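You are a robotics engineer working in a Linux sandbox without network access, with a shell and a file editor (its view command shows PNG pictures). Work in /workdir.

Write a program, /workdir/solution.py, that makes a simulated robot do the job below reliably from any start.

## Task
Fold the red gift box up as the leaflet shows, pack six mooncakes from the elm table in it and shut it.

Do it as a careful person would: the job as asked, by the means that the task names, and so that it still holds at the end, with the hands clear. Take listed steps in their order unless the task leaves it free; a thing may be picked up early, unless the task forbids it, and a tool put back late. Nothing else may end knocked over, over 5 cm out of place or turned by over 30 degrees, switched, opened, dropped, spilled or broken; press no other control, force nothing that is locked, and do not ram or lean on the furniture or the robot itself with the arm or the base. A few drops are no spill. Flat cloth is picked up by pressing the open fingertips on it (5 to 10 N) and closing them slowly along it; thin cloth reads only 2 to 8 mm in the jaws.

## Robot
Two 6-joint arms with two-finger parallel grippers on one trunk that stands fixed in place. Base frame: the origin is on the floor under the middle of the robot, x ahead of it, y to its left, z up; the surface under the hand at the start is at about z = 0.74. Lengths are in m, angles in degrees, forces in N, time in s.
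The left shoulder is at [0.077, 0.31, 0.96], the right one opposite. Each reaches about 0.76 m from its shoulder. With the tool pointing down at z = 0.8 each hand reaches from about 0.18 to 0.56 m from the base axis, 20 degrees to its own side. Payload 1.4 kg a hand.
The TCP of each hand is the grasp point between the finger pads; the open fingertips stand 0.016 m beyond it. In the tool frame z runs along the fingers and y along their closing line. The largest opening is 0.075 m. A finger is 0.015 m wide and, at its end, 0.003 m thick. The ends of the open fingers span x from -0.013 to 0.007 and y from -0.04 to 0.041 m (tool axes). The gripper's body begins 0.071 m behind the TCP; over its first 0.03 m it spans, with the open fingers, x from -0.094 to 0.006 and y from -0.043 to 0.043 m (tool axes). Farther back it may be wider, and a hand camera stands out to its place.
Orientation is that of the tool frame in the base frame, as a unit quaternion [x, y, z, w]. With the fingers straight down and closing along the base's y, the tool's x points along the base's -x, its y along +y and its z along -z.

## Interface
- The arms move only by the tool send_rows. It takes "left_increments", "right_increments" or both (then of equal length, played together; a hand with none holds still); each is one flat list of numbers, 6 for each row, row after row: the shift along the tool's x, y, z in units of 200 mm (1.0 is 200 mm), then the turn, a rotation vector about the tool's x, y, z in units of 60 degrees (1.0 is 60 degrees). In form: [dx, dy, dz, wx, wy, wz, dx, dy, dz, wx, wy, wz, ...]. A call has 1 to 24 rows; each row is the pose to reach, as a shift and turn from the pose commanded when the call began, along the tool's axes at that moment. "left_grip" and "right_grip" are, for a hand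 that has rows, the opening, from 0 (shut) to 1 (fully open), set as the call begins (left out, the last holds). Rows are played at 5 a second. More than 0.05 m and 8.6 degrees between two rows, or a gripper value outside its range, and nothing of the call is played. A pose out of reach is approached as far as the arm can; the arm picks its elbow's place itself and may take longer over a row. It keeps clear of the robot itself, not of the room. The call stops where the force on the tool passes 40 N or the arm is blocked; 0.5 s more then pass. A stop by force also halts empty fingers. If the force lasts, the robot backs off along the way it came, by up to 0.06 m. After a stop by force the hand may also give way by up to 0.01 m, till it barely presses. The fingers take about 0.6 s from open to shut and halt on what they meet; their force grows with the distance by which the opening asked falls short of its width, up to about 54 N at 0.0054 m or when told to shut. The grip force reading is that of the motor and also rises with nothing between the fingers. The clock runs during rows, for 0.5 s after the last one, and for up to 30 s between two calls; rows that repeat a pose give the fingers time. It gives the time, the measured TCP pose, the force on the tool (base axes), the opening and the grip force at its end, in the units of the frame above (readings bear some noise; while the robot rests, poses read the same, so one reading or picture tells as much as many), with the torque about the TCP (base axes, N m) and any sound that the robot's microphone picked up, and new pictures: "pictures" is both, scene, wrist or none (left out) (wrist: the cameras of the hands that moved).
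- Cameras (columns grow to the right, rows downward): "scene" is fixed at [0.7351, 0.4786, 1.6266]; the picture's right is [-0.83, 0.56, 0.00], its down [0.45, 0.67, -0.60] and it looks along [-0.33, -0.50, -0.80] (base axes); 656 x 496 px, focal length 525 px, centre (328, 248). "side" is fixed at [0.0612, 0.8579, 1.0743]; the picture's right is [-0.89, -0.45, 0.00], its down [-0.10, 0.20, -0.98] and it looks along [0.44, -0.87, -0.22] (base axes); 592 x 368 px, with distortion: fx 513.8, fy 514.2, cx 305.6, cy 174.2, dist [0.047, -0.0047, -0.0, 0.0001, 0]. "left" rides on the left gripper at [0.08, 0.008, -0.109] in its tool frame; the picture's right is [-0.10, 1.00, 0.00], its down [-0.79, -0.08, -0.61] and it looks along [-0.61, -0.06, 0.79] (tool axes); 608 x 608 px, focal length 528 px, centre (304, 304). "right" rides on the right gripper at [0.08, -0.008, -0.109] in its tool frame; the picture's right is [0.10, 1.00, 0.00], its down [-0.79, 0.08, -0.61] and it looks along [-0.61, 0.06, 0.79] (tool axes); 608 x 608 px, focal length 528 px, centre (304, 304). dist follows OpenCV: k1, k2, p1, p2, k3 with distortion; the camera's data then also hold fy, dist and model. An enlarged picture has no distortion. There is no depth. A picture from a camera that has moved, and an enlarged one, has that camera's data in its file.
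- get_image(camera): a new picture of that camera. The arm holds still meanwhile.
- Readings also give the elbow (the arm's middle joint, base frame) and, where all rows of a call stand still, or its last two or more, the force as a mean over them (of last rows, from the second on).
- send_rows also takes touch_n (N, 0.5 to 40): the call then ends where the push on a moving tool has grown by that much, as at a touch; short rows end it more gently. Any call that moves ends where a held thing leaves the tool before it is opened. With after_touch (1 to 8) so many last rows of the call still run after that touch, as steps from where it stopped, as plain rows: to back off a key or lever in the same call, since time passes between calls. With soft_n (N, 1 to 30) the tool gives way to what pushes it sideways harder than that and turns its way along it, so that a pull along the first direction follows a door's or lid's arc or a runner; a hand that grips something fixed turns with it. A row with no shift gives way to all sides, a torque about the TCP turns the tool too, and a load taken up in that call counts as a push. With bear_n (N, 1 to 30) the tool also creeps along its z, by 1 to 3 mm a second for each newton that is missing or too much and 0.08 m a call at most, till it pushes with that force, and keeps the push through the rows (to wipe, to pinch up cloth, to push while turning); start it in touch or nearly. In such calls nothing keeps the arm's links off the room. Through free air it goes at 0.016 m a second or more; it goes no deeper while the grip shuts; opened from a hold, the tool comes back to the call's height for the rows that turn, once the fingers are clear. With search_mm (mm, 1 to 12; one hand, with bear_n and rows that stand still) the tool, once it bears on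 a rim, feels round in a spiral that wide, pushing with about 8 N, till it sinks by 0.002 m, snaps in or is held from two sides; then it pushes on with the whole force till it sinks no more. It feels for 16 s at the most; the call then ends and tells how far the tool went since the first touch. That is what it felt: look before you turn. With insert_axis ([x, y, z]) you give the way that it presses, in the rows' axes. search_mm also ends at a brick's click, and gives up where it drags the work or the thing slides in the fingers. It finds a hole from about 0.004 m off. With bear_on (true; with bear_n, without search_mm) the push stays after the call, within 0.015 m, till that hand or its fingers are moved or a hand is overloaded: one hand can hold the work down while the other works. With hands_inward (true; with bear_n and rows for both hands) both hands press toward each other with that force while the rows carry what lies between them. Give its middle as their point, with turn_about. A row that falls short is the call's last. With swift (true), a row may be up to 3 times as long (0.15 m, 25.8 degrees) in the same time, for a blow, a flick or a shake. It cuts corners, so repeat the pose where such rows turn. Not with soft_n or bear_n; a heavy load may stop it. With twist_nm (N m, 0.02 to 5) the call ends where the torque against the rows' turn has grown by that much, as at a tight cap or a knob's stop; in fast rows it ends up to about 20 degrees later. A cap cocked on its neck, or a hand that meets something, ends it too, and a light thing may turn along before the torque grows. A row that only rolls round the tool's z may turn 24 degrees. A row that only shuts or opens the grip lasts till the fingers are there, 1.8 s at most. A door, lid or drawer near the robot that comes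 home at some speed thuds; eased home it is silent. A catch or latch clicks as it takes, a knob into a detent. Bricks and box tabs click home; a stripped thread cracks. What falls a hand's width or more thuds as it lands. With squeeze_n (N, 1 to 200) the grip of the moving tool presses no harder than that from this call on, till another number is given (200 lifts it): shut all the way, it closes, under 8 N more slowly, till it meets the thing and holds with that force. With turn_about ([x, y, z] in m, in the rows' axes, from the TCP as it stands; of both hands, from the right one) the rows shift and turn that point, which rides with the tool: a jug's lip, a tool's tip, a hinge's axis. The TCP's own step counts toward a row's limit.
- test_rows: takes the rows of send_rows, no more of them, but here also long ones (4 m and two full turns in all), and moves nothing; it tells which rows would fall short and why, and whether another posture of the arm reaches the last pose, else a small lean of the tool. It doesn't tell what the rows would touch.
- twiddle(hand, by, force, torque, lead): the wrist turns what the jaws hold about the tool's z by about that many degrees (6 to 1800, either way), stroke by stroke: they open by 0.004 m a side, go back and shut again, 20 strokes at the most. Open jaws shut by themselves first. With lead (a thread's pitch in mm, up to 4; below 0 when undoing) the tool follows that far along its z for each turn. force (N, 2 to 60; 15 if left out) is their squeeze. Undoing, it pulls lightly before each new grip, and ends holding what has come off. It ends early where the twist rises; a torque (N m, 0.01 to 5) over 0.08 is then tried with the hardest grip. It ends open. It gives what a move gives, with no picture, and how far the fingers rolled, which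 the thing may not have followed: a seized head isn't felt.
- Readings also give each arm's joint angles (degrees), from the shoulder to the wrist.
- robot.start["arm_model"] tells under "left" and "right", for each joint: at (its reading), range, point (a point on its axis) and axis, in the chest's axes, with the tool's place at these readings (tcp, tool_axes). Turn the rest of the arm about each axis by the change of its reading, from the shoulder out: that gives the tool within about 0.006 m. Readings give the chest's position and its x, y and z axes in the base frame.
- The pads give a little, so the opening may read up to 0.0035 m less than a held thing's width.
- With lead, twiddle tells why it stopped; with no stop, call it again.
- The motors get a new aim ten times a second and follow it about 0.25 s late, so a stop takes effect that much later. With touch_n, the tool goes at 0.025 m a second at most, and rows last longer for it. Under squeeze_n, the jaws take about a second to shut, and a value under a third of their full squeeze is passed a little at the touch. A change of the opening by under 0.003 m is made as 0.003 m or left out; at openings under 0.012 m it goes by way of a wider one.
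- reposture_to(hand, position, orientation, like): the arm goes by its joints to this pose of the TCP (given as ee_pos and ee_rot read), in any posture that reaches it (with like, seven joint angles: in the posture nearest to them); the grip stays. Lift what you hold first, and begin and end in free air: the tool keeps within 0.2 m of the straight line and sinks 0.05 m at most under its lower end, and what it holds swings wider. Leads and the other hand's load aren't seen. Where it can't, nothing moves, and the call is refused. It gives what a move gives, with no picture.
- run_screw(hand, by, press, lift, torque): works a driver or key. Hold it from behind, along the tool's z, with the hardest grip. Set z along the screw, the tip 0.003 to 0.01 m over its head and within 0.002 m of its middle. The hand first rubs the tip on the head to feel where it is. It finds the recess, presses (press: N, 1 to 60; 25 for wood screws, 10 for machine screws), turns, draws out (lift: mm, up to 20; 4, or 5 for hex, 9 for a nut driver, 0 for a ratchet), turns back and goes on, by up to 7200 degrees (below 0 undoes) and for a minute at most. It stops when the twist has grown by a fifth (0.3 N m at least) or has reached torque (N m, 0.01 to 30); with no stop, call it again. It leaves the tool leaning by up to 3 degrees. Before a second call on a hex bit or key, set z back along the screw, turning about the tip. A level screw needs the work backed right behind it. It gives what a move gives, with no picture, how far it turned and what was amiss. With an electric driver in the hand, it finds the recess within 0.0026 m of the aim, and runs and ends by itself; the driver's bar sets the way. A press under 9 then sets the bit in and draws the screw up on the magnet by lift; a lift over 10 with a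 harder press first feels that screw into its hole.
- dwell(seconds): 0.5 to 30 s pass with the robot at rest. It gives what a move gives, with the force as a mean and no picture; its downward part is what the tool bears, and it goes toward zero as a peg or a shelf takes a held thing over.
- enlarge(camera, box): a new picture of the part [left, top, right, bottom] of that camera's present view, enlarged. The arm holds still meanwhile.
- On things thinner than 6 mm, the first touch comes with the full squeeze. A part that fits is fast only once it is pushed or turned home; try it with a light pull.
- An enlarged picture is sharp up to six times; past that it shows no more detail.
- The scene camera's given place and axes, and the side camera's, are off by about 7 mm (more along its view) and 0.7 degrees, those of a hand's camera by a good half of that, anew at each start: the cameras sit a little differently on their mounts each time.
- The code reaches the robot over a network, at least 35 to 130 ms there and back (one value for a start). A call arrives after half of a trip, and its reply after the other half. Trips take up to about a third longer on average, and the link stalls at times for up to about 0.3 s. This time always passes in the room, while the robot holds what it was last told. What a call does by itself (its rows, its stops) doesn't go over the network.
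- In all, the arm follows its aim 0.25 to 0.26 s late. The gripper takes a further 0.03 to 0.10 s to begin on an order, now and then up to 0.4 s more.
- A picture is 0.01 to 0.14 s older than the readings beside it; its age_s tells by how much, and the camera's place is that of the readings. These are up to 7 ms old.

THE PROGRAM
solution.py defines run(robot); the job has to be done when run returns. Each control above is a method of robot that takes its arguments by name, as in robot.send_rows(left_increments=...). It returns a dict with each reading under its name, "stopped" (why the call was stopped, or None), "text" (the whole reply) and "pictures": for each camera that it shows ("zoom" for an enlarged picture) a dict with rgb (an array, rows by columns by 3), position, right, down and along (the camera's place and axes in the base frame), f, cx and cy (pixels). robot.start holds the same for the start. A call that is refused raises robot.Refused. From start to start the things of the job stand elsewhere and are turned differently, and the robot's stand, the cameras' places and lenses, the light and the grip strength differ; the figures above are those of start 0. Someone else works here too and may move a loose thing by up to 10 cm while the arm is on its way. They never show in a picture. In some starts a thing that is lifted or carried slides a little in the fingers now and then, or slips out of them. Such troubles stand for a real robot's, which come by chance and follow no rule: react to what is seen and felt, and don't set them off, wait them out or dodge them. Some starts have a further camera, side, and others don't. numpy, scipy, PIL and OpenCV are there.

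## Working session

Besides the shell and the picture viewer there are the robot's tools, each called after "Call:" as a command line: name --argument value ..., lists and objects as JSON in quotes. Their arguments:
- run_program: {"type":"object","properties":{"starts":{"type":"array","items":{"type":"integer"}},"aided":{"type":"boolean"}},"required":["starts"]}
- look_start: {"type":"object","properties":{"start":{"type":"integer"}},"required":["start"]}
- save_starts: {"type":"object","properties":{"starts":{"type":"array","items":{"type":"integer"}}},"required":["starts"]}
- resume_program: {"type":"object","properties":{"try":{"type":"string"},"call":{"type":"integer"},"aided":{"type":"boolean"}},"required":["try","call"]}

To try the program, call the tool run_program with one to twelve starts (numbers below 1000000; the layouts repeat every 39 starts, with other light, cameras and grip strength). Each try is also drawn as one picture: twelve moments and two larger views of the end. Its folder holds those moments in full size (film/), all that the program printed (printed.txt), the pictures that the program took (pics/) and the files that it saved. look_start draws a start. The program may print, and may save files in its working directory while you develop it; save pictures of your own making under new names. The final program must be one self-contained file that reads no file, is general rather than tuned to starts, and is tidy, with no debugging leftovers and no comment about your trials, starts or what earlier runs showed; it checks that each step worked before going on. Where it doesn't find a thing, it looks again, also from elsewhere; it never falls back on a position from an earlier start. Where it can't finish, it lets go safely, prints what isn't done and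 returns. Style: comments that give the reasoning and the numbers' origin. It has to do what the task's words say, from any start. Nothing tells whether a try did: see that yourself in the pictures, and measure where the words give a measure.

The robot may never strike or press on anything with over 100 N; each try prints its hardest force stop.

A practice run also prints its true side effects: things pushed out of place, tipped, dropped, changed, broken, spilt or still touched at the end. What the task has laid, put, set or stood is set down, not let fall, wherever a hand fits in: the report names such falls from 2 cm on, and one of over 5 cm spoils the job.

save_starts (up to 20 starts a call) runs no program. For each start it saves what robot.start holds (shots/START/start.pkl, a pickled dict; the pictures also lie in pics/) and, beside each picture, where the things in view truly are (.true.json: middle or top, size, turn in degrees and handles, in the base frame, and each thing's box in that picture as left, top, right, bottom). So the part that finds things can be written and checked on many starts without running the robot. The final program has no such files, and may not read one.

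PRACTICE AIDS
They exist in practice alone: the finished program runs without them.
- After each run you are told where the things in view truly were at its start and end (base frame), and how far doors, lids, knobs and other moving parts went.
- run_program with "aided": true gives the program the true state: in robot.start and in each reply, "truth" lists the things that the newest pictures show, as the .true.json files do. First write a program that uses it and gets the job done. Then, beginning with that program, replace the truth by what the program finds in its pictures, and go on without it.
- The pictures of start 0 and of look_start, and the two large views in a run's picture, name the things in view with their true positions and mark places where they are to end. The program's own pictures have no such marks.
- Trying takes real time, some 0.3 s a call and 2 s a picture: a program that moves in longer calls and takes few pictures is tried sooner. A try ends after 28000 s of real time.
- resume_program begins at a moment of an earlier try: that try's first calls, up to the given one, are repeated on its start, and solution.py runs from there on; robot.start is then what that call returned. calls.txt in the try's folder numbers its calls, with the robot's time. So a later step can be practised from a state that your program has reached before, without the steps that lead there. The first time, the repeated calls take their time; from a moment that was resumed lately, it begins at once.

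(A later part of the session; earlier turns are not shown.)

```bash
cd /workdir; sed -n 1,500p src/6_steps.py
```

```text
# ------------------------------------------------------------------------------------------------
# Taking hold of card. A crease is stiff up to some 25 degrees and soft beyond. Let go, it springs
# back to about 0.58 of the angle at which it was held, if that lasted 8 s or more; so a panel that
# is to stand square by itself is held near 147 degrees.

FLAT = np.eye(4)
SETTING = 9
OVER = 147
PANEL_LENGTH = {"side": 41.1 * MM, "inner": 40.1 * MM, "flap": 32.5 * MM}
SLANTS, FLIPS = (0, -20, 20, -35, 35, -50, 50), (1, -1)
AZIMUTHS = range(0, 360, 30)
FRONT, LID = ("front", "rim", "inner"), ("back", "lid", "flap")
# With its tabs in their slots, the front wall holds these creases fast.
LOCKED = {"front": 89.3, "rim": 80, "inner": 99, **{("side", s): 88.3 for s in (NEAR, FAR)},
          **{("front ear", s): 89.7 for s in (NEAR, FAR)}}


def corner_rise(slant):
    """A slanted finger stands on a corner of its end, so its middle is higher."""
    return 4 * MM * abs(np.sin(np.radians(slant)))


class Bite:
    """A way for the jaws to take a panel: where along its crease, how slanted, and which way round."""

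    def __init__(self, name, along, slant, flip):
        self.name, self.along, self.slant, self.flip = name, along, slant, flip
        self.axis = PANELS[name][2]
        self.out = cross(Z, self.axis)
        self.touch = (name, PANELS[name][0])

    def axes(self, slant):
        """The fingers on the flat panel's faces, pointing at its crease."""
        z = turn(Z, slant) @ -self.out
        return np.column_stack([cross(self.flip * Z, z), self.flip * Z, z])

    def held(self, folds, out, floor=FLAT, width=0.004, force=NONE):
        """The panel between the jaws, their tips so far out from the crease."""
        T = floor @ motion_of(self.name, folds) @ pose(self.axes(self.slant), on_panel(self.name, self.along, out))
        return Key(T, width, force, folds=folds, touch=self.touch, floor=floor)

    def edge(self, folds, floor):
        length_of_panel = PANEL_LENGTH[self.name if self.name in PANEL_LENGTH else self.name[0]]
        return apply(floor @ motion_of(self.name, folds), on_panel(self.name, self.along, length_of_panel, -CARD / 2))

    def lift(self, shape, lean, push, loads):
        """Keys that take a panel off the table; shape gives the carton's folds and floor along the way.

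        The outer finger lands beside the free edge and lifts it by friction. The edge hangs on a
        corner of the finger's end, so once there is room below, the hand slants and skews to walk
        that corner under it. Then the card slides in between the fingers.
        """
        clear, keys = 0.024 * 0.2 / self.edge(*shape(0.2))[2], []
        for share, width, depth, slant, skew in (
                (0, 0.07, 0, 0, -6), (0.8 * clear, 0.06, 0, 0, -6), (clear, 0.06, 0, self.slant, -6),
                (clear + 0.06, 0.045, 0, self.slant, 5), (0.6, 0.03, 0, self.slant, 2),
                (1, 0.019, 0, self.slant, 0), (1, 0.019, 0.024, self.slant, 0)):
            folds, floor = shape(share)
            edge = self.edge(folds, floor)
            rise = unit(self.edge(*shape(share + 0.01)) - edge)
            force = push * cross(self.axis, rise) + np.interp(share, [0, 0.4, 1], [0, *loads]) * rise
            R = turn(self.axis, 83 - (lean - 7) * share ** 2) @ turn(self.out, skew * np.sign(self.slant))
            tip = edge + R @ (width / 2 * Z - (depth - corner_rise(slant)) * self.out)
            keys.append(Key(pose(R @ self.axes(slant), tip), width, force, -self.flip * width / 2 * Y, folds, self.touch, floor))
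        beside = keys[0].but(0.012 * self.out, force=-6 * Z)
        return [beside.slack(0.05 * Z), beside, keys[0].but(force=keys[0].force - 4 * Z)] + keys[1:]

    def straddle(self, width, inside, press=8):
        """Both fingertips level with the floor, the inner one bearing on it so far inside the crease."""
        return self.held({self.name: 90}, 0).but(
            self.out * (width / 2 - inside) + (CARD / 2 + 1.25 * corner_rise(self.slant)) * Z,
            width=width, force=-press * Z, at=self.flip * width / 2 * Y, folds={})


LIFT_KEYS = 9
SIDE_HOLD = 0.022  # nearer to the crease, the inner finger would jam in the fold


def take_edge(cell, side, keys):
    """Play a lift and shut the jaws on the card."""
    cell.land(side, keys[1])
    cell.do(side, keys[2], pace=(0.008, 6, 3))
    for key in keys[3:LIFT_KEYS]:
        cell.do(side, key, pace=(0.012, 4, 5), grip=key.width)
    cell.pinch(side, key.but(force=key.force / 2))


def astride(bite, folds):
    """The open jaws on both sides of a side's crease; the floor has to be pinned only if the side lies low."""
    key = bite.straddle(0.066, 0.012)
    return key if folds[bite.name] < 42 else key.slack(0.018 * Z)


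def take_side(cell, side, bite):
    """The outer finger wipes a side upright as the jaws shut. Gives their distance from the crease.

    Up to some 60 degrees the side's edge sticks to the pad and lifts the hand, so the push stays on.
    """
    key = astride(bite, cell.belief.folds)
    if key.force.any():
        cell.land(side, key)
        for width, inside in ((0.04, 0.008), (0.02, 0.006), (0.01, 0.004)):
            key = bite.straddle(width, inside, 12)
            cell.do(side, key, grip=width, hold=2)
    else:
        cell.do(side, key)
        key = bite.held({bite.name: 90}, SIDE_HOLD, force=-2 * Z)
    cell.pinch(side, key)
    return np.clip(cell.tip(side)[2, 3] - CARD / 2, 0.014, 0.032)


def beak(wall, outer, across, force, slant, flip, folds=(), along=0.0):
    """The jaws at the front or back wall, seen from the side, in mm.

    outer is the outer fingertip, out from the box's middle and up; across leads from it to the
    other fingertip, inward and up; the force is inward and up too.
    """
    s = 1 if wall == "back" else -1
    outer, across = MM * np.array([0, s * outer[0], outer[1]]), MM * np.array([0, -s * across[0], across[1]])
    R = turn(X, angle_about(-s * Y, across, X) + 90 * s) @ Bite(wall, 0, slant, flip).axes(slant)
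    T = pose(R, outer + across / 2 + corner_rise(slant) * Z + along * X)
    return Key(T, length(across), (0, -s * force[0], force[1]), folds=folds, touch=FRONT + LID)


def outside(name, out, folds, off=0):
    """The y and z of a point so far out on a panel's outer face and so far off it, all in mm."""
    return apply(motion_of(name, folds), on_panel(name, 0, out * MM, -CARD / 2 - off * MM))[1:] / MM


def pressing(point, tilt, azimuth, roll, width, force, **rest):
    """The fingertips bearing on a level face."""
    R = aim(heading(azimuth, tilt), -heading(azimuth + roll))
    return Key(pose(R, np.asarray(point) + corner_rise(tilt) * Z), width, -force * Z, **rest)


# ------------------------------------------------------------------------------------------------
# The helping hand. The blank weighs next to nothing, so all but the sides need it held down.

class Hold(Task):
    """Both open fingertips bear on card that still lies flat."""

    def __init__(self, cell, places, force, tilts=(0, 15, 30)):
        super().__init__(cell)
        self.grid, self.force = [places, tilts, AZIMUTHS, (0, 180)], force

    def keys(self, y, *lean):
        key = pressing([0, y, CARD], *lean, 0.06, self.force, touch=("floor",) + FRONT + LID)
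        return [key.slack(0.07 * Z), key]

    def cost(self, y, tilt, azimuth, roll):
        return tilt / 300 + (tilt == 0 and roll > 0)

    def take_hold(self, way):
        self.cell.land(way.side, self.keys(*way.how)[1])

    def release(self, way):
        above, key = self.keys(*way.how)
        self.cell.do(way.side, key.slack(), above)

    def leave(self, way, rival):
        self.release(way)
        self.cell.travel({way.side: self.cell.lookouts(way.side, rival.swept)[0]})


class Pin(Hold):
    """The shut fingers bear on the far side, near enough to its crease to keep it flat while the floor tips."""

    def __init__(self, cell):
        super().__init__(cell, (0.045, 0.02, -0.02, -0.045), 16)
        self.grid[1:] = (5, 20, 35), AZIMUTHS, (0, -90, 90)

    def keys(self, y, *lean):
        key = pressing([-0.105, y, CARD], *lean, 0, self.force, touch=("floor", ("side", FAR)),
                       folds={("side", FAR): RaiseSides.TIPPED}, floor=tipped(RaiseSides.TIPPED))
        return [key.slack(0.05 * Z, folds={}, floor=FLAT), key]

    def cost(self, y, tilt, azimuth, roll):
        return tilt / 300


class Clamp(Hold):
    """The jaws hold the finished front wall, which is stiff, from above."""

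    THICKNESS = 9.4 * MM

    def __init__(self, cell):
        Task.__init__(self, cell)
        self.grid = [SLANTS, FLIPS, (0, -0.04, 0.04)]

    def keys(self, slant, flip, along):
        key = beak("front", (83, 26), (24, 0), (0, 0), slant, flip, along=along)
        return [key.but(0.05 * Z), key]

    def cost(self, slant, flip, along):
        return abs(slant) / 300 + 2 * abs(along)

    def take_hold(self, way):
        key = self.keys(*way.how)[1]
        self.cell.do(way.side, key, hold=1)
        self.cell.pinch(way.side, key, self.THICKNESS)

    def release(self, way):
        self.cell.let_go(way.side, self.keys(*way.how)[1], 0.024)


# ------------------------------------------------------------------------------------------------
# The leaflet's steps. Each one says what it expects of the creases; the next look finds the truth.

def tipped(angle):
    """The floor's motion when it tips about the far side's crease."""
    return spin(HINGES["side", FAR], -angle)


class RaiseSides(Task):
    """Lift the near edge with the far side pinned: that creases both sides, so that fingers get behind them."""

    TIPPED = 52
    grid = [((30, 30), (38, 22)), (55, 74), (0, -0.03, 0.03), (-30, 30), FLIPS]
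    together = [(np.s_[:LIFT_KEYS + 1], ALL)]

    def __init__(self, cell):
        super().__init__(cell)
        self.helper = Pin(cell)

    def keys(self, lift, release, *how):
        near, far, (tilt, lean) = ("side", NEAR), ("side", FAR), lift
        bite = Bite(near, *how)
        eased = bite.held({near: release}, 0.022)
        return (bite.lift(lambda u: ({near: 5 * u, far: tilt * u}, tipped(tilt * u)), lean, 4, (0.9, 1.5))
                + [bite.held({near: a, far: self.TIPPED}, 0.022, tipped(b)) for a, b in ((20, self.TIPPED), (50, 20), (80, 6))]
                + [bite.held({near: 95}, 0.022, force=-4 * Z), eased, eased.but(back=0.05, width=0.03)])

    def cost(self, lift, release, *how):
        """The side is best let go where it will rest, but near the robot's beam the hand can't lie so flat."""
        return (release - 55) / 150

    def do(self, way, aid):
        cell, side, keys = self.cell, way.side, self.approach(way, aid)
        take_edge(cell, side, keys)
        keys = keys[LIFT_KEYS:]
        cell.do(side, keys[0])
        cell.wait(5)
        self.helper.leave(aid, way)
        cell.belief.expect({("side", NEAR): 53, ("side", FAR): 28})
        cell.do(side, *keys[1:3])
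        cell.do(side, keys[3], pace=SLOW)
        cell.wait(4)
        cell.do(side, keys[4])
        cell.let_go(side, keys[4], 0.03)


class FoldSide(Task):
    """Pinch a side from above and lay it over onto the floor; pressed down, the table takes the reaction.

    A side that leans out holds its front ear up, and the front wall's rim would jam on that.
    """

    grid = [(0, -0.045, 0.045), SLANTS, FLIPS]

    def __init__(self, cell, name):
        self.cell, self.name, self.over = cell, name, OVER + 2 + 2 * min(cell.goes[name], 2)

    def keys(self, *how, out=SIDE_HOLD):
        bite = Bite(self.name, *how)
        start, eased = astride(bite, self.folds), bite.held({self.name: 88}, out + 0.002)
        return ([start.slack((0.065 - start.T[2, 3]) * Z), start]
                + [bite.held({self.name: a}, out, force=-4 * Z) for a in np.linspace(105, self.over, 3)]
                + [eased, eased.but(back=0.05, width=0.03)])

    def cost(self, along, slant, flip):
        return abs(slant) / 400 + abs(along)

    def do(self, way, aid):
        cell, side = self.cell, way.side
        self.approach(way, aid)
        keys = self.keys(*way.how, out=take_side(cell, side, Bite(self.name, *way.how)))
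        # The ears meet the floor before the side is quite over, and stay bent back a little.
        cell.belief.expect({self.name: 87, **{(ear, self.name[1]): -12 for ear in ("front ear", "back ear")
                                              if self.folds[ear, self.name[1]] < 20}})
        cell.do(side, *keys[2:5])
        cell.wait(SETTING)
        cell.do(side, keys[5])
        cell.let_go(side, keys[5], 0.03)


class FoldTab(Task):
    """An ear or a wing: the jaws come round it, shut, turn it over, bring it back to square and open."""

    def do(self, way, aid):
        cell, side, keys = self.cell, way.side, self.approach(way, aid)
        cell.do(side, keys[1], hold=1)
        cell.pinch(side, keys[2])
        cell.belief.expect({self.name: 0.58 * keys[5].folds[self.name]})
        cell.do(side, *keys[3:6], pace=(0.012, 7.5, 12))
        cell.check_grip(side)
        cell.wait(SETTING)
        cell.do(side, keys[6], pace=(0.02, 7.5, 12))
        cell.let_go(side, keys[6], 0.022)
        self.helper.release(aid)


class FoldEar(FoldTab):
    """The wrist may start part of the way round, with the jaws opened wider, to spare its roll."""

    def __init__(self, cell, name):
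        self.cell, self.name = cell, name
        # At a pinch the front wall pushes its ears home as it rises; the back wall would jam on its own.
        self.grid = [(OVER,) if name[0] == "back ear" else (OVER, 135), (0, 12, 24, 36), FLIPS, (0, 18, 34)]
        folds = self.folds
        places = (-0.1, -0.135) * (abs(folds["front"]) < 8) + (0.16, 0.19, 0.22) * (abs(folds["back"] + folds["lid"]) < 8)
        self.helper = Clamp(cell) if front_is_rolled(folds) else Hold(cell, places or (0,), 16)

    def keys(self, over, lean, flip, ahead):
        wall, rest = PANELS[self.name][0], self.folds[self.name]
        bite = Bite(self.name, 0, -self.name[1] * PANELS[self.name][2][0] * (90 - lean), flip)
        # A finger's heel slopes out at 36 degrees. Where it faces the crease, it has to clear the side.
        out = 0.024 + 0.017 * np.tan(np.radians(36 - lean)) * (bite.axes(bite.slant)[:, 0] @ bite.out > 0)

        def at(angle, width=0.004):
            return bite.held({wall: self.folds[wall], self.name: angle}, out, width=width)

        first, skew = rest + ahead, np.tan(np.radians(ahead))
        start = at(first, 0.028 + 0.03 * skew)
        start = start.but(-flip * start.T[:3, 1] * (out + 0.004) * skew, folds={})
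        return ([start.but(back=0.05), start] + [at(a) for a in np.linspace(first, over, 4)]
                + [at(86), at(86, 0.022).but(back=0.05)])

    def cost(self, over, lean, flip, ahead):
        return (OVER - over) / 40 + ahead / 200 + lean / 400


class CreaseRim(Task):
    """Crease the rim before the wall goes up: it is the stiffer of the two creases and would stay flat."""

    sides = ("left",)
    grid = [(12, 20), (0, -0.018, 0.018), (-30, 30), FLIPS]
    together = [(np.s_[:LIFT_KEYS + 1], ALL)]
    # The front, rim and inner creases and the push downward. With the front wall steep, the push
    # bends the rim; then the wall is laid down again over it.
    STAGES = ((70, 10, 9, 8), (78, 20, 18, 16), (78, 32, 20, 20), (66, 44, 18, 18), (45, 62, 16, 12),
              (15, 95, 15, 6), (28, 56, 4, 0))

    def __init__(self, cell):
        super().__init__(cell)
        self.helper = Hold(cell, (0.02, 0.04), 22)

    def keys(self, lean, *how):
        def shape(u):
            return {"front": 58 * u, "rim": 9 * min(u / 0.45, 1), "inner": 7 * min(u / 0.45, 1)}, FLAT

        bite = Bite("inner", *how)
        keys = [bite.held(dict(zip(FRONT, stage)), 0.024, force=-stage[3] * Z) for stage in self.STAGES]
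        return bite.lift(shape, lean, 4.5, (4, 2.5)) + keys + [keys[-1].but(back=0.05, width=0.03)]

    def do(self, way, aid):
        cell, side, keys = self.cell, way.side, self.approach(way, aid)
        take_edge(cell, side, keys)
        keys = keys[LIFT_KEYS:]
        cell.do(side, keys[0], pace=SLOW)
        self.helper.leave(aid, way)
        cell.belief.expect({"front": 23, "rim": 60, "inner": 3})
        for key in keys[1:6]:
            cell.do(side, key, pace=CREEP, hold=1)
        cell.wait(SETTING)
        cell.do(side, keys[6])
        cell.let_go(side, keys[6], 0.03)


class RollFront(Task):
    """The outer finger pushes the front wall upright; the other rides on the inner wall and rolls it down.

    The tabs scrape over the floor at the end, and lever the rim up. Higher up, the pad's friction would
    stop that, so the jaws shut just above the floor.
    """

    sides = ("left",)
    grid = [SLANTS[:5], FLIPS]
    # The outer fingertip, the way to the other, the push, and the creases as they then are.
    STAGES = (((162, 65), (27, 36), (0, 0), ()), ((162, 11), (27, 36), (0, 0), ()), ((140, 11), (27, 36), (0, 0), ()),
              ((120, 17), (27, 36), (1, 0), (36, 68, 4)), ((97, 21), (27, 36), (2, 0), (50, 70, 4)),
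              ((85, 24), (27, 36), (5, 0), (70, 65, 4)), ((76, 26), (27, 36), (6, 0), (90, 60, 3)),
              ((76, 26), (32, 27), (6, -1), (90, 75, 4)), ((76, 25), (33, 17), (6, -3), (90, 92, 8)),
              ((76, 23), (33, 9), (6, -4), (90, 96, 25)), ((76, 16), (32, 4), (5, -5), (90, 97, 40)),
              ((76, 6), (31, 0), (4, -5), (90, 97, 54)), ((76, 6), (25, 0), (2, -3), (90, 92, 66)),
              ((76, 6), (19, 0), (1, -2), (90, 82, 86)), ((77, 6), (13, 0), (0, -1), (90, 70, 108)))

    def __init__(self, cell):
        super().__init__(cell)
        self.helper = Hold(cell, (0.04, 0.058), 19, (0, 15, 30, 42))

    def keys(self, slant, flip):
        return [beak("front", *stage[:3], slant, flip, zip(FRONT, stage[3])) for stage in self.STAGES]

    def cost(self, slant, flip):
        return abs(slant) / 200

    def do(self, way, aid):
        cell, side, keys, extra = self.cell, way.side, self.approach(way, aid), 0
        cell.do(side, *keys[1:3])
        cell.do(side, *keys[3:7], pace=CREEP, hold=2)
        for key in keys[7:]:
            for go in range(6):
                cell.do(side, key.but(force=key.force - extra * Z), pace=CREEP, grip=key.width if go else None, hold=1)
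                # An ear that stands proud holds the roof up, and with it the hand; that takes more push.
                high = cell.tip(side)[2, 3] - key.T[2, 3]
                extra = np.clip(extra + 500 * (high - 0.002), 0, 14)
                if go and high < 0.004 and cell.hands[side].width < key.width + 0.002:
                    break
        cell.belief.expect({**LOCKED, "rim": 72, "inner": 106})
        cell.wait(3)
        cell.let_go(side, keys[-1])
        self.helper.release(aid)


class LockFront(Task):
    """Clamped lightly at the top, the inner wall's tabs stand over their slots; a push drags them in."""

    sides = ("left",)
    grid = [SLANTS[:5], FLIPS, (0, 0.05, -0.05)]

    def keys(self, slant, flip, along):
        key = beak("front", (84, 26), (26, 0), (0, 0), slant, flip, along=along)
        rim = key.but([0, 0.002, 0.018], width=0, force=-18 * Z)
        return [key.but(0.05 * Z), key, key.but(force=-18 * Z), rim.slack(0.012 * Z), rim]

    def cost(self, slant, flip, along):
        return abs(slant) / 200 + abs(along)

    def do(self, way, aid):
        cell, side, (above, key, _, over_rim, rim) = self.cell, way.side, self.approach(way, aid)
        cell.do(side, key, hold=1)
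        cell.do(side, key, grip=0, squeeze_n=10, hold=9)
        for force in (6, 12, 18):
            if cell.clicks < 2:
                cell.do(side, key.but(force=-force * Z), pace=(0.004, 3, 3), hold=3)
        cell.do(side, Key(cell.tip(side)), grip=0.014, squeeze_n=FULL_SQUEEZE, hold=4)
        cell.let_go(side, key)
        if cell.clicks < 2:
            # The tabs are in the slots' mouths by now, so a press on the rim sends them home.
            cell.do(side, over_rim, grip=0, hold=2)
            cell.land(side, rim)
            cell.wait(1)
            cell.do(side, rim.slack(), above)
        if cell.clicks < 2:
            raise Trouble("the tabs haven't clicked")


class LiftLid(Task):
    """Take the flap's edge off the table and pull it up, which creases the lid and the back wall."""

    sides = ("right",)
    grid = [(14, 22), (0, -0.04, 0.04), (-30, 30), FLIPS]

    def __init__(self, cell):
        super().__init__(cell)
        self.helper = Hold(cell, (0.02, 0.035), 26)

    def keys(self, lean, *how):
        def shape(u):
            soft = np.interp(u, [0, 0.6, 1], [0, 1, 0.45])
            return {"back": 50 * u - 12 * soft, "lid": 11 * soft, "flap": 1.5 * soft}, FLAT

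        bite = Bite("flap", *how)
        eased = bite.held({"back": 30, "lid": 26}, 0.017)
        return bite.lift(shape, lean, 4, (1.5, 0.5)) + [bite.held({"back": 60, "lid": 25}, 0.017, force=12 * Z),
                                                        eased, eased.but(back=0.05, width=0.03)]

    def do(self, way, aid):
        cell, side, keys = self.cell, way.side, self.approach(way, aid)
        take_edge(cell, side, keys)
        cell.belief.expect({"back": 31, "lid": 22})
        cell.do(side, keys[-3])
        cell.wait(5)
        cell.do(side, keys[-2])
        cell.let_go(side, keys[-2], 0.03)
        self.helper.release(aid)


class FoldWing(FoldTab):
    """The lid follows the hand easily, so it may be raised or lowered to suit the wrist."""

    sides = ("right",)
    grid = [(25, 45, 55, 65, 80), FLIPS, (0, 25, 50), (0, -10, 10)]
    place = (0.42, 0.06, 156)

    def __init__(self, cell, name):
        self.cell, self.name, self.helper = cell, name, Clamp(cell)

    def keys(self, slant, flip, ahead, raised):
        sign, rest = PANELS[self.name][2][1], self.folds
        bite = Bite(self.name, sign * 0.036, -sign * slant, flip)

        def at(angle, raised=0, width=0.004):
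            return bite.held({"back": rest["back"] + raised, "lid": rest["lid"], self.name: angle}, 0.018, width=width)

        now, first = at(rest[self.name]).T, min(rest[self.name] + ahead, 100)
        start = at(first, width=0.03 + 0.0003 * ahead)
        start = start.but(now[:3, 3] - start.T[:3, 3], folds={})
```

```bash
cd /workdir; sed -n 500,967p src/6_steps.py; cat src/7_main.py
```

```text
        start = start.but(now[:3, 3] - start.T[:3, 3], folds={})
        return [start.but(-0.05 * now[:3, 2]), start, at(first), at((first + 115) / 2, raised / 2), at(115, raised),
                at(OVER, raised), at(86), at(86, width=0.022).but(back=0.05)]

    def cost(self, slant, flip, ahead, raised):
        return ahead / 300 + abs(raised) / 200


class FoldFlap(FoldTab):
    """The flap is left short of square: its spring against the front wall is what keeps the lid shut."""

    sides = ("right",)
    grid = [(30, 20, 10), (0, -0.04, 0.04), SLANTS, FLIPS]
    name, place = "flap", (0.42, 0.06, 166)

    def __init__(self, cell):
        self.cell, self.helper = cell, Clamp(cell)

    def keys(self, low, *how):
        bite, rest = Bite("flap", *how), self.folds
        start = bite.held(rest, 0.016, width=0.034)

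        def at(raised, angle, **rest):
            return bite.held({"back": raised / 2, "lid": raised / 2, "flap": angle}, 0.017, **rest)

        return [start.but(back=0.05), start, start.but(width=0.004),
                at((low + rest["back"] + rest["lid"]) / 2, max(60, rest["flap"])), at(low, 95),
                at(low, 120, force=2 * Y - 2 * Z), at(45, 68), at(45, 68, width=0.022).but(back=0.05)]

    def cost(self, low, along, slant, flip):
        return (30 - low) / 200 + abs(slant) / 400


def shut_by(gap, flap=70):
    """The creases with the lid so many degrees short of level."""
    return {"back": 88, "lid": 92 - gap, "flap": flap}


class PushLid(Task):
    """The shut fingers sweep the back wall upright from behind, push the lid over, and brace the wall."""

    grid = [SLANTS[:5], FLIPS]

    def keys(self, *how):
        def finger(point, tilt, force, folds):
            return beak("back", point, 2 * heading(90 - tilt)[1::-1], force, *how, folds)

        def on(back, lid, out, tilt, force=(0, 0), off=1):
            folds = {"back": back, "lid": lid}
            return finger(outside("lid", out, folds, off), tilt, force, folds)

        back, lid = self.folds["back"], self.folds["lid"]
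        return [on(back, lid, 175, 55, off=25), on(back, lid, 112, 55, off=22),
                on(max(back, 30), max(lid, 40), 108, 55), on(max(back, 45), max(lid, 55), 85, 52, (1, 0)),
                on(58, max(lid, 52), 40, 50, (3, 0)), finger((87, 31), 48, (6, 0), {"back": 72, "lid": 35}),
                finger((76, 28), 45, (7, 0), {"back": 90, "lid": 30}),
                on(88, -8, 60, 50, off=25), on(88, 2, 110, 50, off=8),
                on(88, 30, 80, 45, (4, -3), 0), on(88, 48, 78, 42, (2.5, -2.5), 0), on(88, 59, 74, 40, (1.5, -2.5), 0),
                on(88, 66, 60, 42, off=30)] + [
            finger(point, 45, (force, 0), shut_by(20))
            for point, force in (((110, 85), 0), ((105, 27), 0), ((77, 27), 1), ((77, 27), 8), ((100, 32), 0), ((120, 90), 0))]

    def cost(self, slant, flip):
        return abs(slant) / 200


class ShutLid(Task):
    """The left hand lays one finger's face on the flap and the other on the lid, and turns both down.

    So pushed the flap stands just past square, and its edge passes inside the front wall. Before
    that, this hand sits astride the front wall so that the right one can't push the box away.
    """

    sides = ("left",)
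    grid = [SLANTS[:5], FLIPS]
    together = [(np.s_[1:2], np.s_[:12]), (np.s_[2:6], np.s_[11:15]), (np.s_[6:11], np.s_[15:17])]
    place = FoldWing.place

    def __init__(self, cell):
        super().__init__(cell)
        self.helper = PushLid(cell)

    def keys(self, slant, flip):
        def key(gap, force, short=0, up=0):
            folds = shut_by(gap, 101)
            tip = outside("flap", 13.5, folds)
            normal = outside("flap", 13.5, folds, 1) - tip
            tip = tip + short * (outside("lid", 1, folds) - outside("lid", 0, folds)) + (0, up)
            key = beak("front", tip * [-1, 1], -70 * normal, force, slant, flip, folds if short == 0 else shut_by(gap))
            return key.but(at=-0.035 * np.sign(key.T[1, 1]) * Y)

        seat, ready = beak("front", (77, 28), (15, 12), (0, -10), slant, flip), key(18, (0, 0), 34, 70)
        return [seat.slack([0, -0.012, 0.045]), seat, seat.slack([0, -0.06, 0.018]), ready.but(-0.05 * Y), ready,
                key(18, (0, -3), 34), key(19, (2, -3), 12), key(21, (8, -5)), key(15, (8, -6)), key(8, (8, -7)),
                key(8, (0, -4), 6), key(8, (0, 0), 14, 6), key(8, (0, 0), 30, 50)]

    def cost(self, slant, flip):
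        return abs(slant) / 300

    def do(self, way, aid):
        cell, left, right = self.cell, self.keys(*way.how), self.helper.keys(*aid.how)
        cell.travel({"left": left[0], "right": right[0].but(width=0)})
        cell.glance("left")
        cell.do("left", left[1].slack(-0.004 * Y), left[1], pace=SLOW)
        cell.glance("right")
        right = self.helper.keys(*aid.how)
        cell.do("right", right[1])
        for part in (right[2:7], right[7:12]):
            cell.both({"right": part, "left": [left[1].but(force=left[1].force - key.force * Y) for key in part]},
                      (0.012, 6, 6))
            cell.wait(4)
        cell.belief.expect({"back": 90, "lid": 58})
        cell.do("left", left[1].slack(), *left[2:4])
        cell.do("left", left[4], grip=left[4].width)
        cell.hands["left"].anchor()
        cell.do("left", left[5], pace=SLOW)
        cell.do("right", *right[12:15])
        cell.hands["right"].anchor()
        cell.do("right", right[15])
        for key, brace in zip(left[6:11], (15, 16, 16, 16, 15)):
            cell.both({"left": [key], "right": [right[brace]]}, (0.008, 6, 6), hold=1)
        cell.belief.expect({"back": 86, "lid": 88, "flap": 89})
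        cell.both({"left": left[11:], "right": right[17:]}, STEADY)


class PressLid(Task):
    """Press the lid home near its front edge."""

    grid = [(0, 15, 30), AZIMUTHS]

    def keys(self, tilt, azimuth):
        key = pressing([0, -0.042, 0.045], tilt, azimuth, 0, 0, 10, touch=LID)
        return [key.slack(0.06 * Z), key.slack(0.004 * Z), key]

    def cost(self, tilt, azimuth):
        return tilt / 200

    def do(self, way, aid):
        cell, keys = self.cell, self.approach(way, aid)
        cell.do(way.side, *keys[1:], pace=(0.008, 6, 4))
        cell.belief.expect({"back": 86, "lid": 95, "flap": 85})
        cell.wait(4)
        cell.do(way.side, *keys[1::-1])


def front_is_rolled(folds):
    return folds["front"] > 75 and folds["rim"] + folds["inner"] > 150


# ------------------------------------------------------------------------------------------------
# Moving the box to where the wrists can reach round it. The box frame stays put during a move.

def moved(key, motion, share, **changes):
    part = blend(on_table(0, 0, 0), shift(TABLE * Z) @ motion, share)
    part = shift(-TABLE * Z) @ part
    return key.but(T=part @ key.T, floor=part, **changes)


class Drag(Task):
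    """The flat blank slides under the fingertips of both hands, though by less than half of their way."""

    sides = ("left",)
    PRESS, FOLLOWS, STRIDES = 7, 0.45, (2, 1.4, 0.8)

    def __init__(self, cell, goal, places=(-0.095, -0.05)):
        super().__init__(cell)
        self.goal, self.motion = goal, inverse(cell.belief.box) @ goal
        self.grid = [places, (0, 0.05), (5, 20, 35), range(90, 271, 45), (0, 180)]
        self.helper = Drag(cell, goal, (0.2, 0.16)) if places[0] < 0 else None

    def keys(self, y, x, *lean):
        key = pressing([x, y, CARD], *lean, 0.03, self.PRESS, touch=("floor",) + FRONT + LID)
        way = apply(self.motion, key.T[:3, 3]) - key.T[:3, 3]
        pull = key.force + 0.4 * self.PRESS * way / max(length(way), 0.02)  # the table's friction
        end = moved(key, self.motion, 1)
        return [key.slack(0.05 * Z), key] + [moved(key, self.motion, u, force=pull) for u in (0.2, 0.6, 1)] + [end.slack(0.05 * Z)]

    def cost(self, y, x, tilt, azimuth, roll):
        return tilt / 200

    def do(self, way, aid):
        cell, keys = self.cell, {way.side: self.keys(*way.how), aid.side: self.helper.keys(*aid.how)}
        cell.travel({side: keys[side][0] for side in keys})
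        cell.glance(way.side)
        cell.both({side: [k[1].slack(0.005 * Z), k[1].slack(-0.004 * Z), k[1]] for side, k in keys.items()})
        cell.both({side: k[2:5] for side, k in keys.items()}, (0.015, 6, 6), hold=1)
        cell.both({side: [k[4].slack(), k[5]] for side, k in keys.items()}, STEADY)
        cell.belief.box = blend(cell.belief.box, self.goal, self.FOLLOWS)
        cell.belief.loosen(0.03)


class Carry(Task):
    """Once a wall stands, one hand slides the box by it."""

    FOLLOWS, STRIDES = 1, (1, 0.55)

    def __init__(self, cell, goal):
        super().__init__(cell)
        self.goal, self.motion = goal, inverse(cell.belief.box) @ goal
        walls = [("side", s) for s in (NEAR, FAR) if self.folds["side", s] > 15]
        self.grid = [["front"] if front_is_rolled(self.folds) else walls, (0, -0.04, 0.04), SLANTS, FLIPS]

    def keys(self, wall, along, slant, flip):
        if wall == "front":
            above, down = Clamp(self.cell).keys(slant, flip, along)
            key = down
        else:
            bite = Bite(wall, along, slant, flip)
            down, key = astride(bite, self.folds), bite.held({wall: 90}, SIDE_HOLD)
            above = down.slack((0.065 - down.T[2, 3]) * Z)
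        end = moved(key, self.motion, 1)
        return ([above, down] + [moved(key.but(0.002 * Z), self.motion, u) for u in (0, 0.33, 0.67, 1)]
                + [end, end.but(back=0.05, width=0.026)])

    def cost(self, wall, along, slant, flip):
        return abs(slant) / 300 + 2 * abs(along) + 0.3 * (self.folds[wall] < 45)

    def do(self, way, aid):
        cell, side, keys, (wall, *how) = self.cell, way.side, self.approach(way, aid), way.how
        if wall == "front":
            cell.do(side, keys[1], hold=1)
            cell.pinch(side, keys[1], Clamp.THICKNESS)
        else:
            take_side(cell, side, Bite(wall, *how))
            cell.belief.expect({wall: max(self.folds[wall], 48)})
        cell.do(side, *keys[2:7], pace=(0.012, 4, 8), hold=2)
        cell.let_go(side, keys[6])
        cell.belief.box = self.goal
        cell.belief.loosen(0.01)


GOOD, AMPLE = 0.45, 0.65  # a plan that scores less is a reason for a move; one that scores more can't gain by it
PLACES = grid(np.arange(0.36, 0.52, 0.03), np.arange(-0.06, 0.13, 0.03), range(140, 213, 8))


def in_the_way(cell, goal):
    """The cakes that the box would touch as it slides to a pose.

    None where it would touch the leaflet or the wall, or where its middle would leave the table.
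    """
    room, box = cell.room, cell.belief.box
    outline = apply(fold(np.degrees(cell.belief["folds"]))[RIM_PANEL[::3]], RIM_AT[::3])
    poses = blend(box, goal, np.linspace(0, 1, 9))
    points = spread(poses, outline)

    def tight(gaps):
        return gaps[-1] <= min(0.012, gaps[0] + 0.002) or gaps.min() <= min(0.008, gaps[0] - 0.002)

    if tight(np.min([cdist(points[:, ::3].reshape(-1, 3), room.leaflet).reshape(9, -1).min(1) - 0.003,
                     points[..., 1].min(1) - room.end - 0.01,
                     points[..., 0].mean(1) - room.edge - 0.025, poses[:, 0, 3] - room.edge - 0.045], 0)):
        return None
    return [cake for cake in room.loose if tight(from_cakes(points, cake[None]).min(1))]


def better_place(cell, task, now):
    """A move of the box after which a task scores clearly better than now, as a task with its plan; else None.

    Where cakes bar the only good way, the task is to put one of them aside.
    """
    box, best, to_beat, tests, options = cell.belief.box, None, -1, 0, []
    here = np.array([*box[:2, 3], yaw_of(box) % 360])
    costs = (length((PLACES - task.place) / [0.4, 0.5, 200]) + length((PLACES - here) / [2, 2, 800])
             + 3 * np.maximum(cell.room.edge + 0.105 - PLACES[:, 0], 0))  # the floor had better not overhang
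    for place, cost in zip(PLACES, costs):
        goal = on_table(*place)
        cakes = in_the_way(cell, goal) if length((place - here) / [0.02, 0.02, 6]) >= 1 else None
        if cakes is not None and (not cakes or now < 0.2):
            options.append((cost + 0.3 * len(cakes), goal, cakes))
    mover = Drag if max(cell.belief.folds["side", s] for s in (NEAR, FAR)) < 15 else Carry
    for cost, goal, cakes in sorted(options, key=lambda option: option[0]):
        if AMPLE - cost <= to_beat or tests >= 90:
            break
        tests += 1
        with cell.room.without(cakes):
            score = min(task.plan(goal, 16)[0], AMPLE)
        for stride in mover.STRIDES if score > max(now + 0.12, to_beat + cost) else ():
            with cell.room.without(cakes):
                move = mover(cell, blend(box, goal, stride))
                plan = move.plan(box, 20)
            if cakes and plan[0] > 0.2:
                move = MoveCake(cell, cakes[:1], resting_places(cell, cakes[0], goal))
                plan = move.plan(box)
            if plan[0] > 0.2:
                worth = score - cost - (1 - stride * mover.FOLLOWS) / 3
                if worth > to_beat:
                    best, to_beat = (move, plan), worth
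                break
            tests += 3
    return best


# ------------------------------------------------------------------------------------------------
# The cakes. Held with the same tilt at both ends of its way, a cake is set down level.

TILTS = (-20, -10, 0, 8, 18, 30, 40, 46, 50)  # any flatter, and the camera would touch the table
CAKE_SQUEEZE = 4                              # cakes keep a dent from 7 N on


class Put(Task):
    """The jaws round the upper part of a cake, whose top is given in the box frame."""

    grid = [TILTS, range(60, 301, 15)]
    place = FoldFlap.place

    def __init__(self, cell, top):
        self.cell, self.top, self.name = cell, top, (type(self).__name__, *np.round(top[:2], 1))
        self.by_tilt = {(side, way.how[0]): way for side in SIDES for way in self.ways(cell.belief.box, side, 120)[::-1]}

    def grasp(self, tilt, azimuth, width):
        tip = self.top - 0.017 * Z + 0.007 * heading(azimuth) * np.sin(np.radians(tilt))
        return Key(pose(aim(heading(azimuth, tilt), -heading(azimuth)), tip), width, touch=("floor",))

    def keys(self, *how):
        key = self.grasp(*how, 0.054)
        return [key.but(0.055 * Z), key.but(0.025 * Z), key]


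class Pick(Put):
    def __init__(self, cell, cake):
        self.cake = cake
        with cell.room.without([cake]):
            super().__init__(cell, apply(inverse(cell.belief.box), cake))

    def keys(self, *how):
        key = self.grasp(*how, 0.068)
        return [key.but(0.03 * Z, back=0.06), key.but(0.03 * Z), key]

    def pairs(self, put):
        """The ways to take this cake and to set it down that go together, each with its score."""
        return [(min(way.score, put.by_tilt[tilt].score), way, put.by_tilt[tilt])
                for tilt, way in self.by_tilt.items() if tilt in put.by_tilt]


def carriage(cell, side, start, end):
    """Keys from over one place to over another, with their margin and their cost.

    A cake may slip, so it goes round the lid and no higher than it and the hand have to.
    """
    box, folds, hand = cell.belief.box, cell.belief.folds, cell.hands[side]
    outline = apply(fold(np.degrees(cell.belief["folds"]))[RIM_PANEL], RIM_AT)
    cakes, rises, options = cell.room.all_cakes(box), np.arange(0, 0.13, 0.015), []
    tops, a, b = apply(inverse(box), cakes), start.T[:3, 3], end.T[:3, 3]

    def judge(shares, places, heights, berth):
        turns = turn(Z, shares * yaw_of(end.T @ inverse(start.T))) @ start.T[:3, :3]
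        keys = [Key(T, 2 * CAKE_RADIUS) for T in pose(turns, np.column_stack([places, heights]))]
        batch = Batch(keys, folds)
        q = cell.joints(side, batch, box)[0]
        clear = cell.clearance(side, batch, np.arange(len(keys)), box, q, q, cakes, berth)[0]
        return np.fmin(hand.spare(q), clear), keys

    for via in [(a + b)[:2] / 2, *grid((0.17, -0.17), (a[1], a[1] / 2))]:
        corners = np.array([a[:2], via, (via[0], (via[1] + b[1]) / 2), b[:2]])
        run = np.r_[0, np.cumsum(length(np.diff(corners, axis=0)))]
        shares = np.linspace(0, 1, int(run[-1] / 0.02) + 2)
        places = np.column_stack([np.interp(shares * run[-1], run, corners[:, k]) for k in (0, 1)])
        berth = np.minimum(0.25 * run[-1] * np.minimum(shares, 1 - shares), 0.012)
        below = np.maximum(np.where(cdist(places, outline[:, :2]) < 0.04, outline[:, 2], 0).max(1),
                           np.where(cdist(places, tops[:, :2]) < 0.062, tops[:, 2], 0).max(1, initial=0))
        heights = (below + 0.011 + a[2])[:, None] + rises
        shares_, places_, berth_ = (np.repeat(values, len(rises), 0) for values in (shares, places, berth))
        margins = judge(shares_, places_, heights.ravel(), berth_)[0].reshape(heights.shape)
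        lowest = np.argmax(margins > np.minimum(margins.max(1, keepdims=True) - 0.1, AMPLE), 1)
        heights = ndimage.maximum_filter1d(heights[:, 0] + rises[lowest], 3)
        margins, keys = judge(shares, places, heights, berth)
        options.append((margins.min(), 2 * heights.max() + 0.3 * run[-1], keys))
    return max(options, key=lambda option: min(option[0], AMPLE) - option[1])


def resting_places(cell, cake, goal):
    """The nearest free places for a cake that an arm reaches well, clear of the box's way to a goal.

    Other things lie on the table's left part, so there only a place where a cake has been will do.
    """
    room, box = cell.room, cell.belief.box
    places = grid(np.arange(room.edge + 0.05, 0.62, 0.03), np.arange(room.end + 0.07, 0.2, 0.03), [cake[2]])
    places = np.vstack([places, *room.vacated])
    motions = blend(box, goal, np.linspace(0, 1, 5))[:, None] @ fold(np.degrees(cell.belief["folds"]))
    with room.without([cake]):
        gaps = np.min([from_panels(motions, places).min((0, 1)) - 0.055, from_cakes(places, room.all_cakes(box)) - 0.045,
                       cdist(places, room.leaflet).min(1) - 0.08, length(places - cake) - 0.04], 0)
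    reach = length(abs(places[:, :2]) - [0.06, 0.3])  # from the nearer arm's foot
    order = np.argsort(length(places - cake) + 3 * np.maximum(abs(reach - 0.39) - 0.09, 0))
    return list(apply(inverse(box), places[order][gaps[order] > 0][:8]))


class MoveCake(Task):
    """Carry one of some cakes to one of some places, which are given in the box frame."""

    def __init__(self, cell, cakes, places):
        super().__init__(cell)
        self.picks = [Pick(cell, cake) for cake in cakes]
        with cell.room.without(cakes if len(cakes) == 1 else []):
            self.puts = [Put(cell, place) for place in places]

    def course(self, way, aid):
        with self.cell.room.without([way.task.cake]):
            return carriage(self.cell, way.side, way.task.keys(*way.how)[2], aid.task.keys(*aid.how)[2])

    def plan(self, box, count=8):
        def worth(score, way, aid):
            """Cakes that lie far off need a flat hand, for which the box has room only early on."""
            return min(score, AMPLE) - abs(way.how[0] - 18) / 400 + 0.1 * way.task.cake[0]

        options = [(-9, -9, None, None)]
        pairs = [pair for pick in self.picks for put in self.puts for pair in pick.pairs(put)]
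        for score, way, aid in sorted(pairs, key=lambda pair: -worth(*pair))[:count]:
            margin, cost, _ = self.course(way, aid)
            options.append((worth(min(score, margin), way, aid) - cost, min(score, margin), way, aid))
        return max(options, key=lambda option: option[0])[1:]

    def do(self, way, aid):
        cell, room, side, pick = self.cell, self.cell.room, way.side, way.task
        cell.travel({other(side): cell.lookouts(other(side), np.concatenate([way.swept, aid.swept]))[0],
                     side: pick.keys(*way.how)[0]})
        room.notice(cell.belief, cell.belief.admit(cell.picture(side)))
        near = [cake for cake in room.loose if length(cake - pick.cake) < 0.025]
        if not near:
            raise Trouble("a cake isn't where it was")
        pick.cake, pick.top = near[0], apply(inverse(cell.belief.box), near[0])
        picks, puts, keys = pick.keys(*way.how), aid.task.keys(*aid.how), self.course(way, aid)[2]
        cell.do(side, *picks[1:], pace=(0.014, 6, 8), hold=1)
        room.loose = [cake for cake in room.loose if cake is not pick.cake]
        cell.pinch(side, picks[2], 2 * CAKE_RADIUS, CAKE_SQUEEZE)
        try:
            cell.do(side, *keys, pace=(0.03, 7, 12), hold=1, holding=True)
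            cell.hands[side].anchor()
            cell.check_grip(side, 2 * CAKE_RADIUS)
            if in_tray(aid.task.top):
                cell.glance(side)
            cell.do(side, puts[2], pace=SLOW, hold=1, holding=True)
        except Trouble:
            # A cake that is still held goes back, or it would fall when the jaws open.
            if cell.hands[side].width > 0.03:
                nearest = np.argmin([length((key.T - cell.tip(side))[:3, 3]) for key in keys])
                cell.do(side, *keys[nearest::-1], picks[2], hold=1)
            raise
        cell.do(side, puts[2], grip=puts[2].width, squeeze_n=FULL_SQUEEZE, hold=2)
        if in_tray(aid.task.top):
            room.packed.append(aid.task.top)
        else:
            room.loose.append(apply(cell.belief.box, aid.task.top))
        room.vacated.append(pick.cake)
        cell.do(side, *puts[1::-1])


class Pack(MoveCake):
    """Bring a cake to the next free spot; one that has fallen into the box comes first."""

    def __init__(self, cell):
        room = cell.room
        strays = [cake for cake in room.loose if in_tray(apply(inverse(cell.belief.box), cake))]
        spots = [spot for spot in SPOTS if all(length(spot - cake) > 0.02 for cake in room.packed)]
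        super().__init__(cell, strays[:1] or room.loose, spots[:1])
        self.name = f"cake {len(room.packed) + 1}"

    def detour(self, now):
        """Where no wrist can do it in one go: a move of a cake or of the box that helps, with its plan; else None."""
        cell, box, put = self.cell, self.cell.belief.box, self.puts[0]
        for pick in self.picks:
            places = [place for place in resting_places(cell, pick.cake, box)
                      if any(pair[0] > max(now + 0.12, GOOD) for pair in Pick(cell, apply(box, place)).pairs(put))]
            move = MoveCake(cell, [pick.cake], places)
            plan = move.plan(box)
            if plan[0] > now + 0.12:
                return move, plan
        return better_place(cell, put, put.plan(box)[0])


# ------------------------------------------------------------------------------------------------
# The job.

GOES = 5  # at any one step


def next_task(cell):
    """The first of the leaflet's steps that the creases show to be undone; None when the box is shut."""
    folds, goes = cell.belief.folds, cell.goes

    def short(name, wanted, enough):
        """After two goes at a crease, a smaller angle has to do."""
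        return folds[name] < (wanted if goes[name] < 2 else enough)

    opening = 180 - folds["back"] - folds["lid"]
    if not front_is_rolled(folds):
        if min(folds["side", s] for s in (NEAR, FAR)) < 12:
            return RaiseSides(cell)
        for s in (NEAR, FAR):
            # Laying a side over would crush an ear that is in already.
            if short(("side", s), 84, 78) and max(folds["front ear", s], folds["back ear", s]) < 20:
                return FoldSide(cell, ("side", s))
        creased = folds["rim"] + folds["inner"] > 35
        for (ear, wanted, enough), s in itertools.product((("back ear", 81, 72), ("front ear", 72, 55)), (NEAR, FAR)):
            if short((ear, s), enough if creased else wanted, enough):
                return FoldEar(cell, (ear, s))
        return RollFront(cell) if creased else CreaseRim(cell)
    if cell.clicks < 2 and goes["LockFront"] < 3:
        return LockFront(cell)
    if opening < 15 and len(cell.room.packed) >= len(SPOTS):
        return PressLid(cell) if opening > 4 or not goes["PressLid"] else None
    if opening > 150 and not cell.room.packed and folds["flap"] < 30:
        return LiftLid(cell)
    for name in (("wing", FAR), ("wing", NEAR)):
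        if short(name, 81, 72):
            return FoldWing(cell, name)
    if short("flap", 56, 45):
        return FoldFlap(cell)
    return Pack(cell) if len(cell.room.packed) < len(SPOTS) else ShutLid(cell)


def advance(cell, task):
    """Do a task, or move the box if the task has too little room where the box stands."""
    goes, (score, way, aid) = cell.goes, task.plan(cell.belief.box)
    if score < GOOD - 0.1 * goes["moves", task.name] and goes["moves", task.name] < 5:
        move = task.detour(score) if isinstance(task, Pack) else better_place(cell, task, score)
        if move:
            goes["moves", task.name] += 1
            task, (score, way, aid) = move
    goes[task.name] += 1
    if score < -0.8:
        raise Trouble("no way is free")
    try:
        task.do(way, aid)
    except Trouble:
        cell.tried.update((its.task.name, its.side, its.how) for its in (way, aid) if its)
        raise


def run(robot):
    cell = Cell(robot)
    try:
        cell.calibrate()
        for _ in range(70):
            task = next_task(cell)
            if task is None:
                return
            if cell.goes[task.name] >= GOES:
                raise Trouble(f"{task.name} doesn't work out")
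            try:
                advance(cell, task)
            except Trouble as trouble:
                print(f"{task.name}: {trouble}")
                cell.back_off()
            if cell.clicks >= 2:
                cell.belief.fix(LOCKED)
            cell.look()
        raise Trouble("it takes too many steps")
    except Trouble as trouble:
        cell.back_off()
        print(f"Not done: {trouble}.")
```

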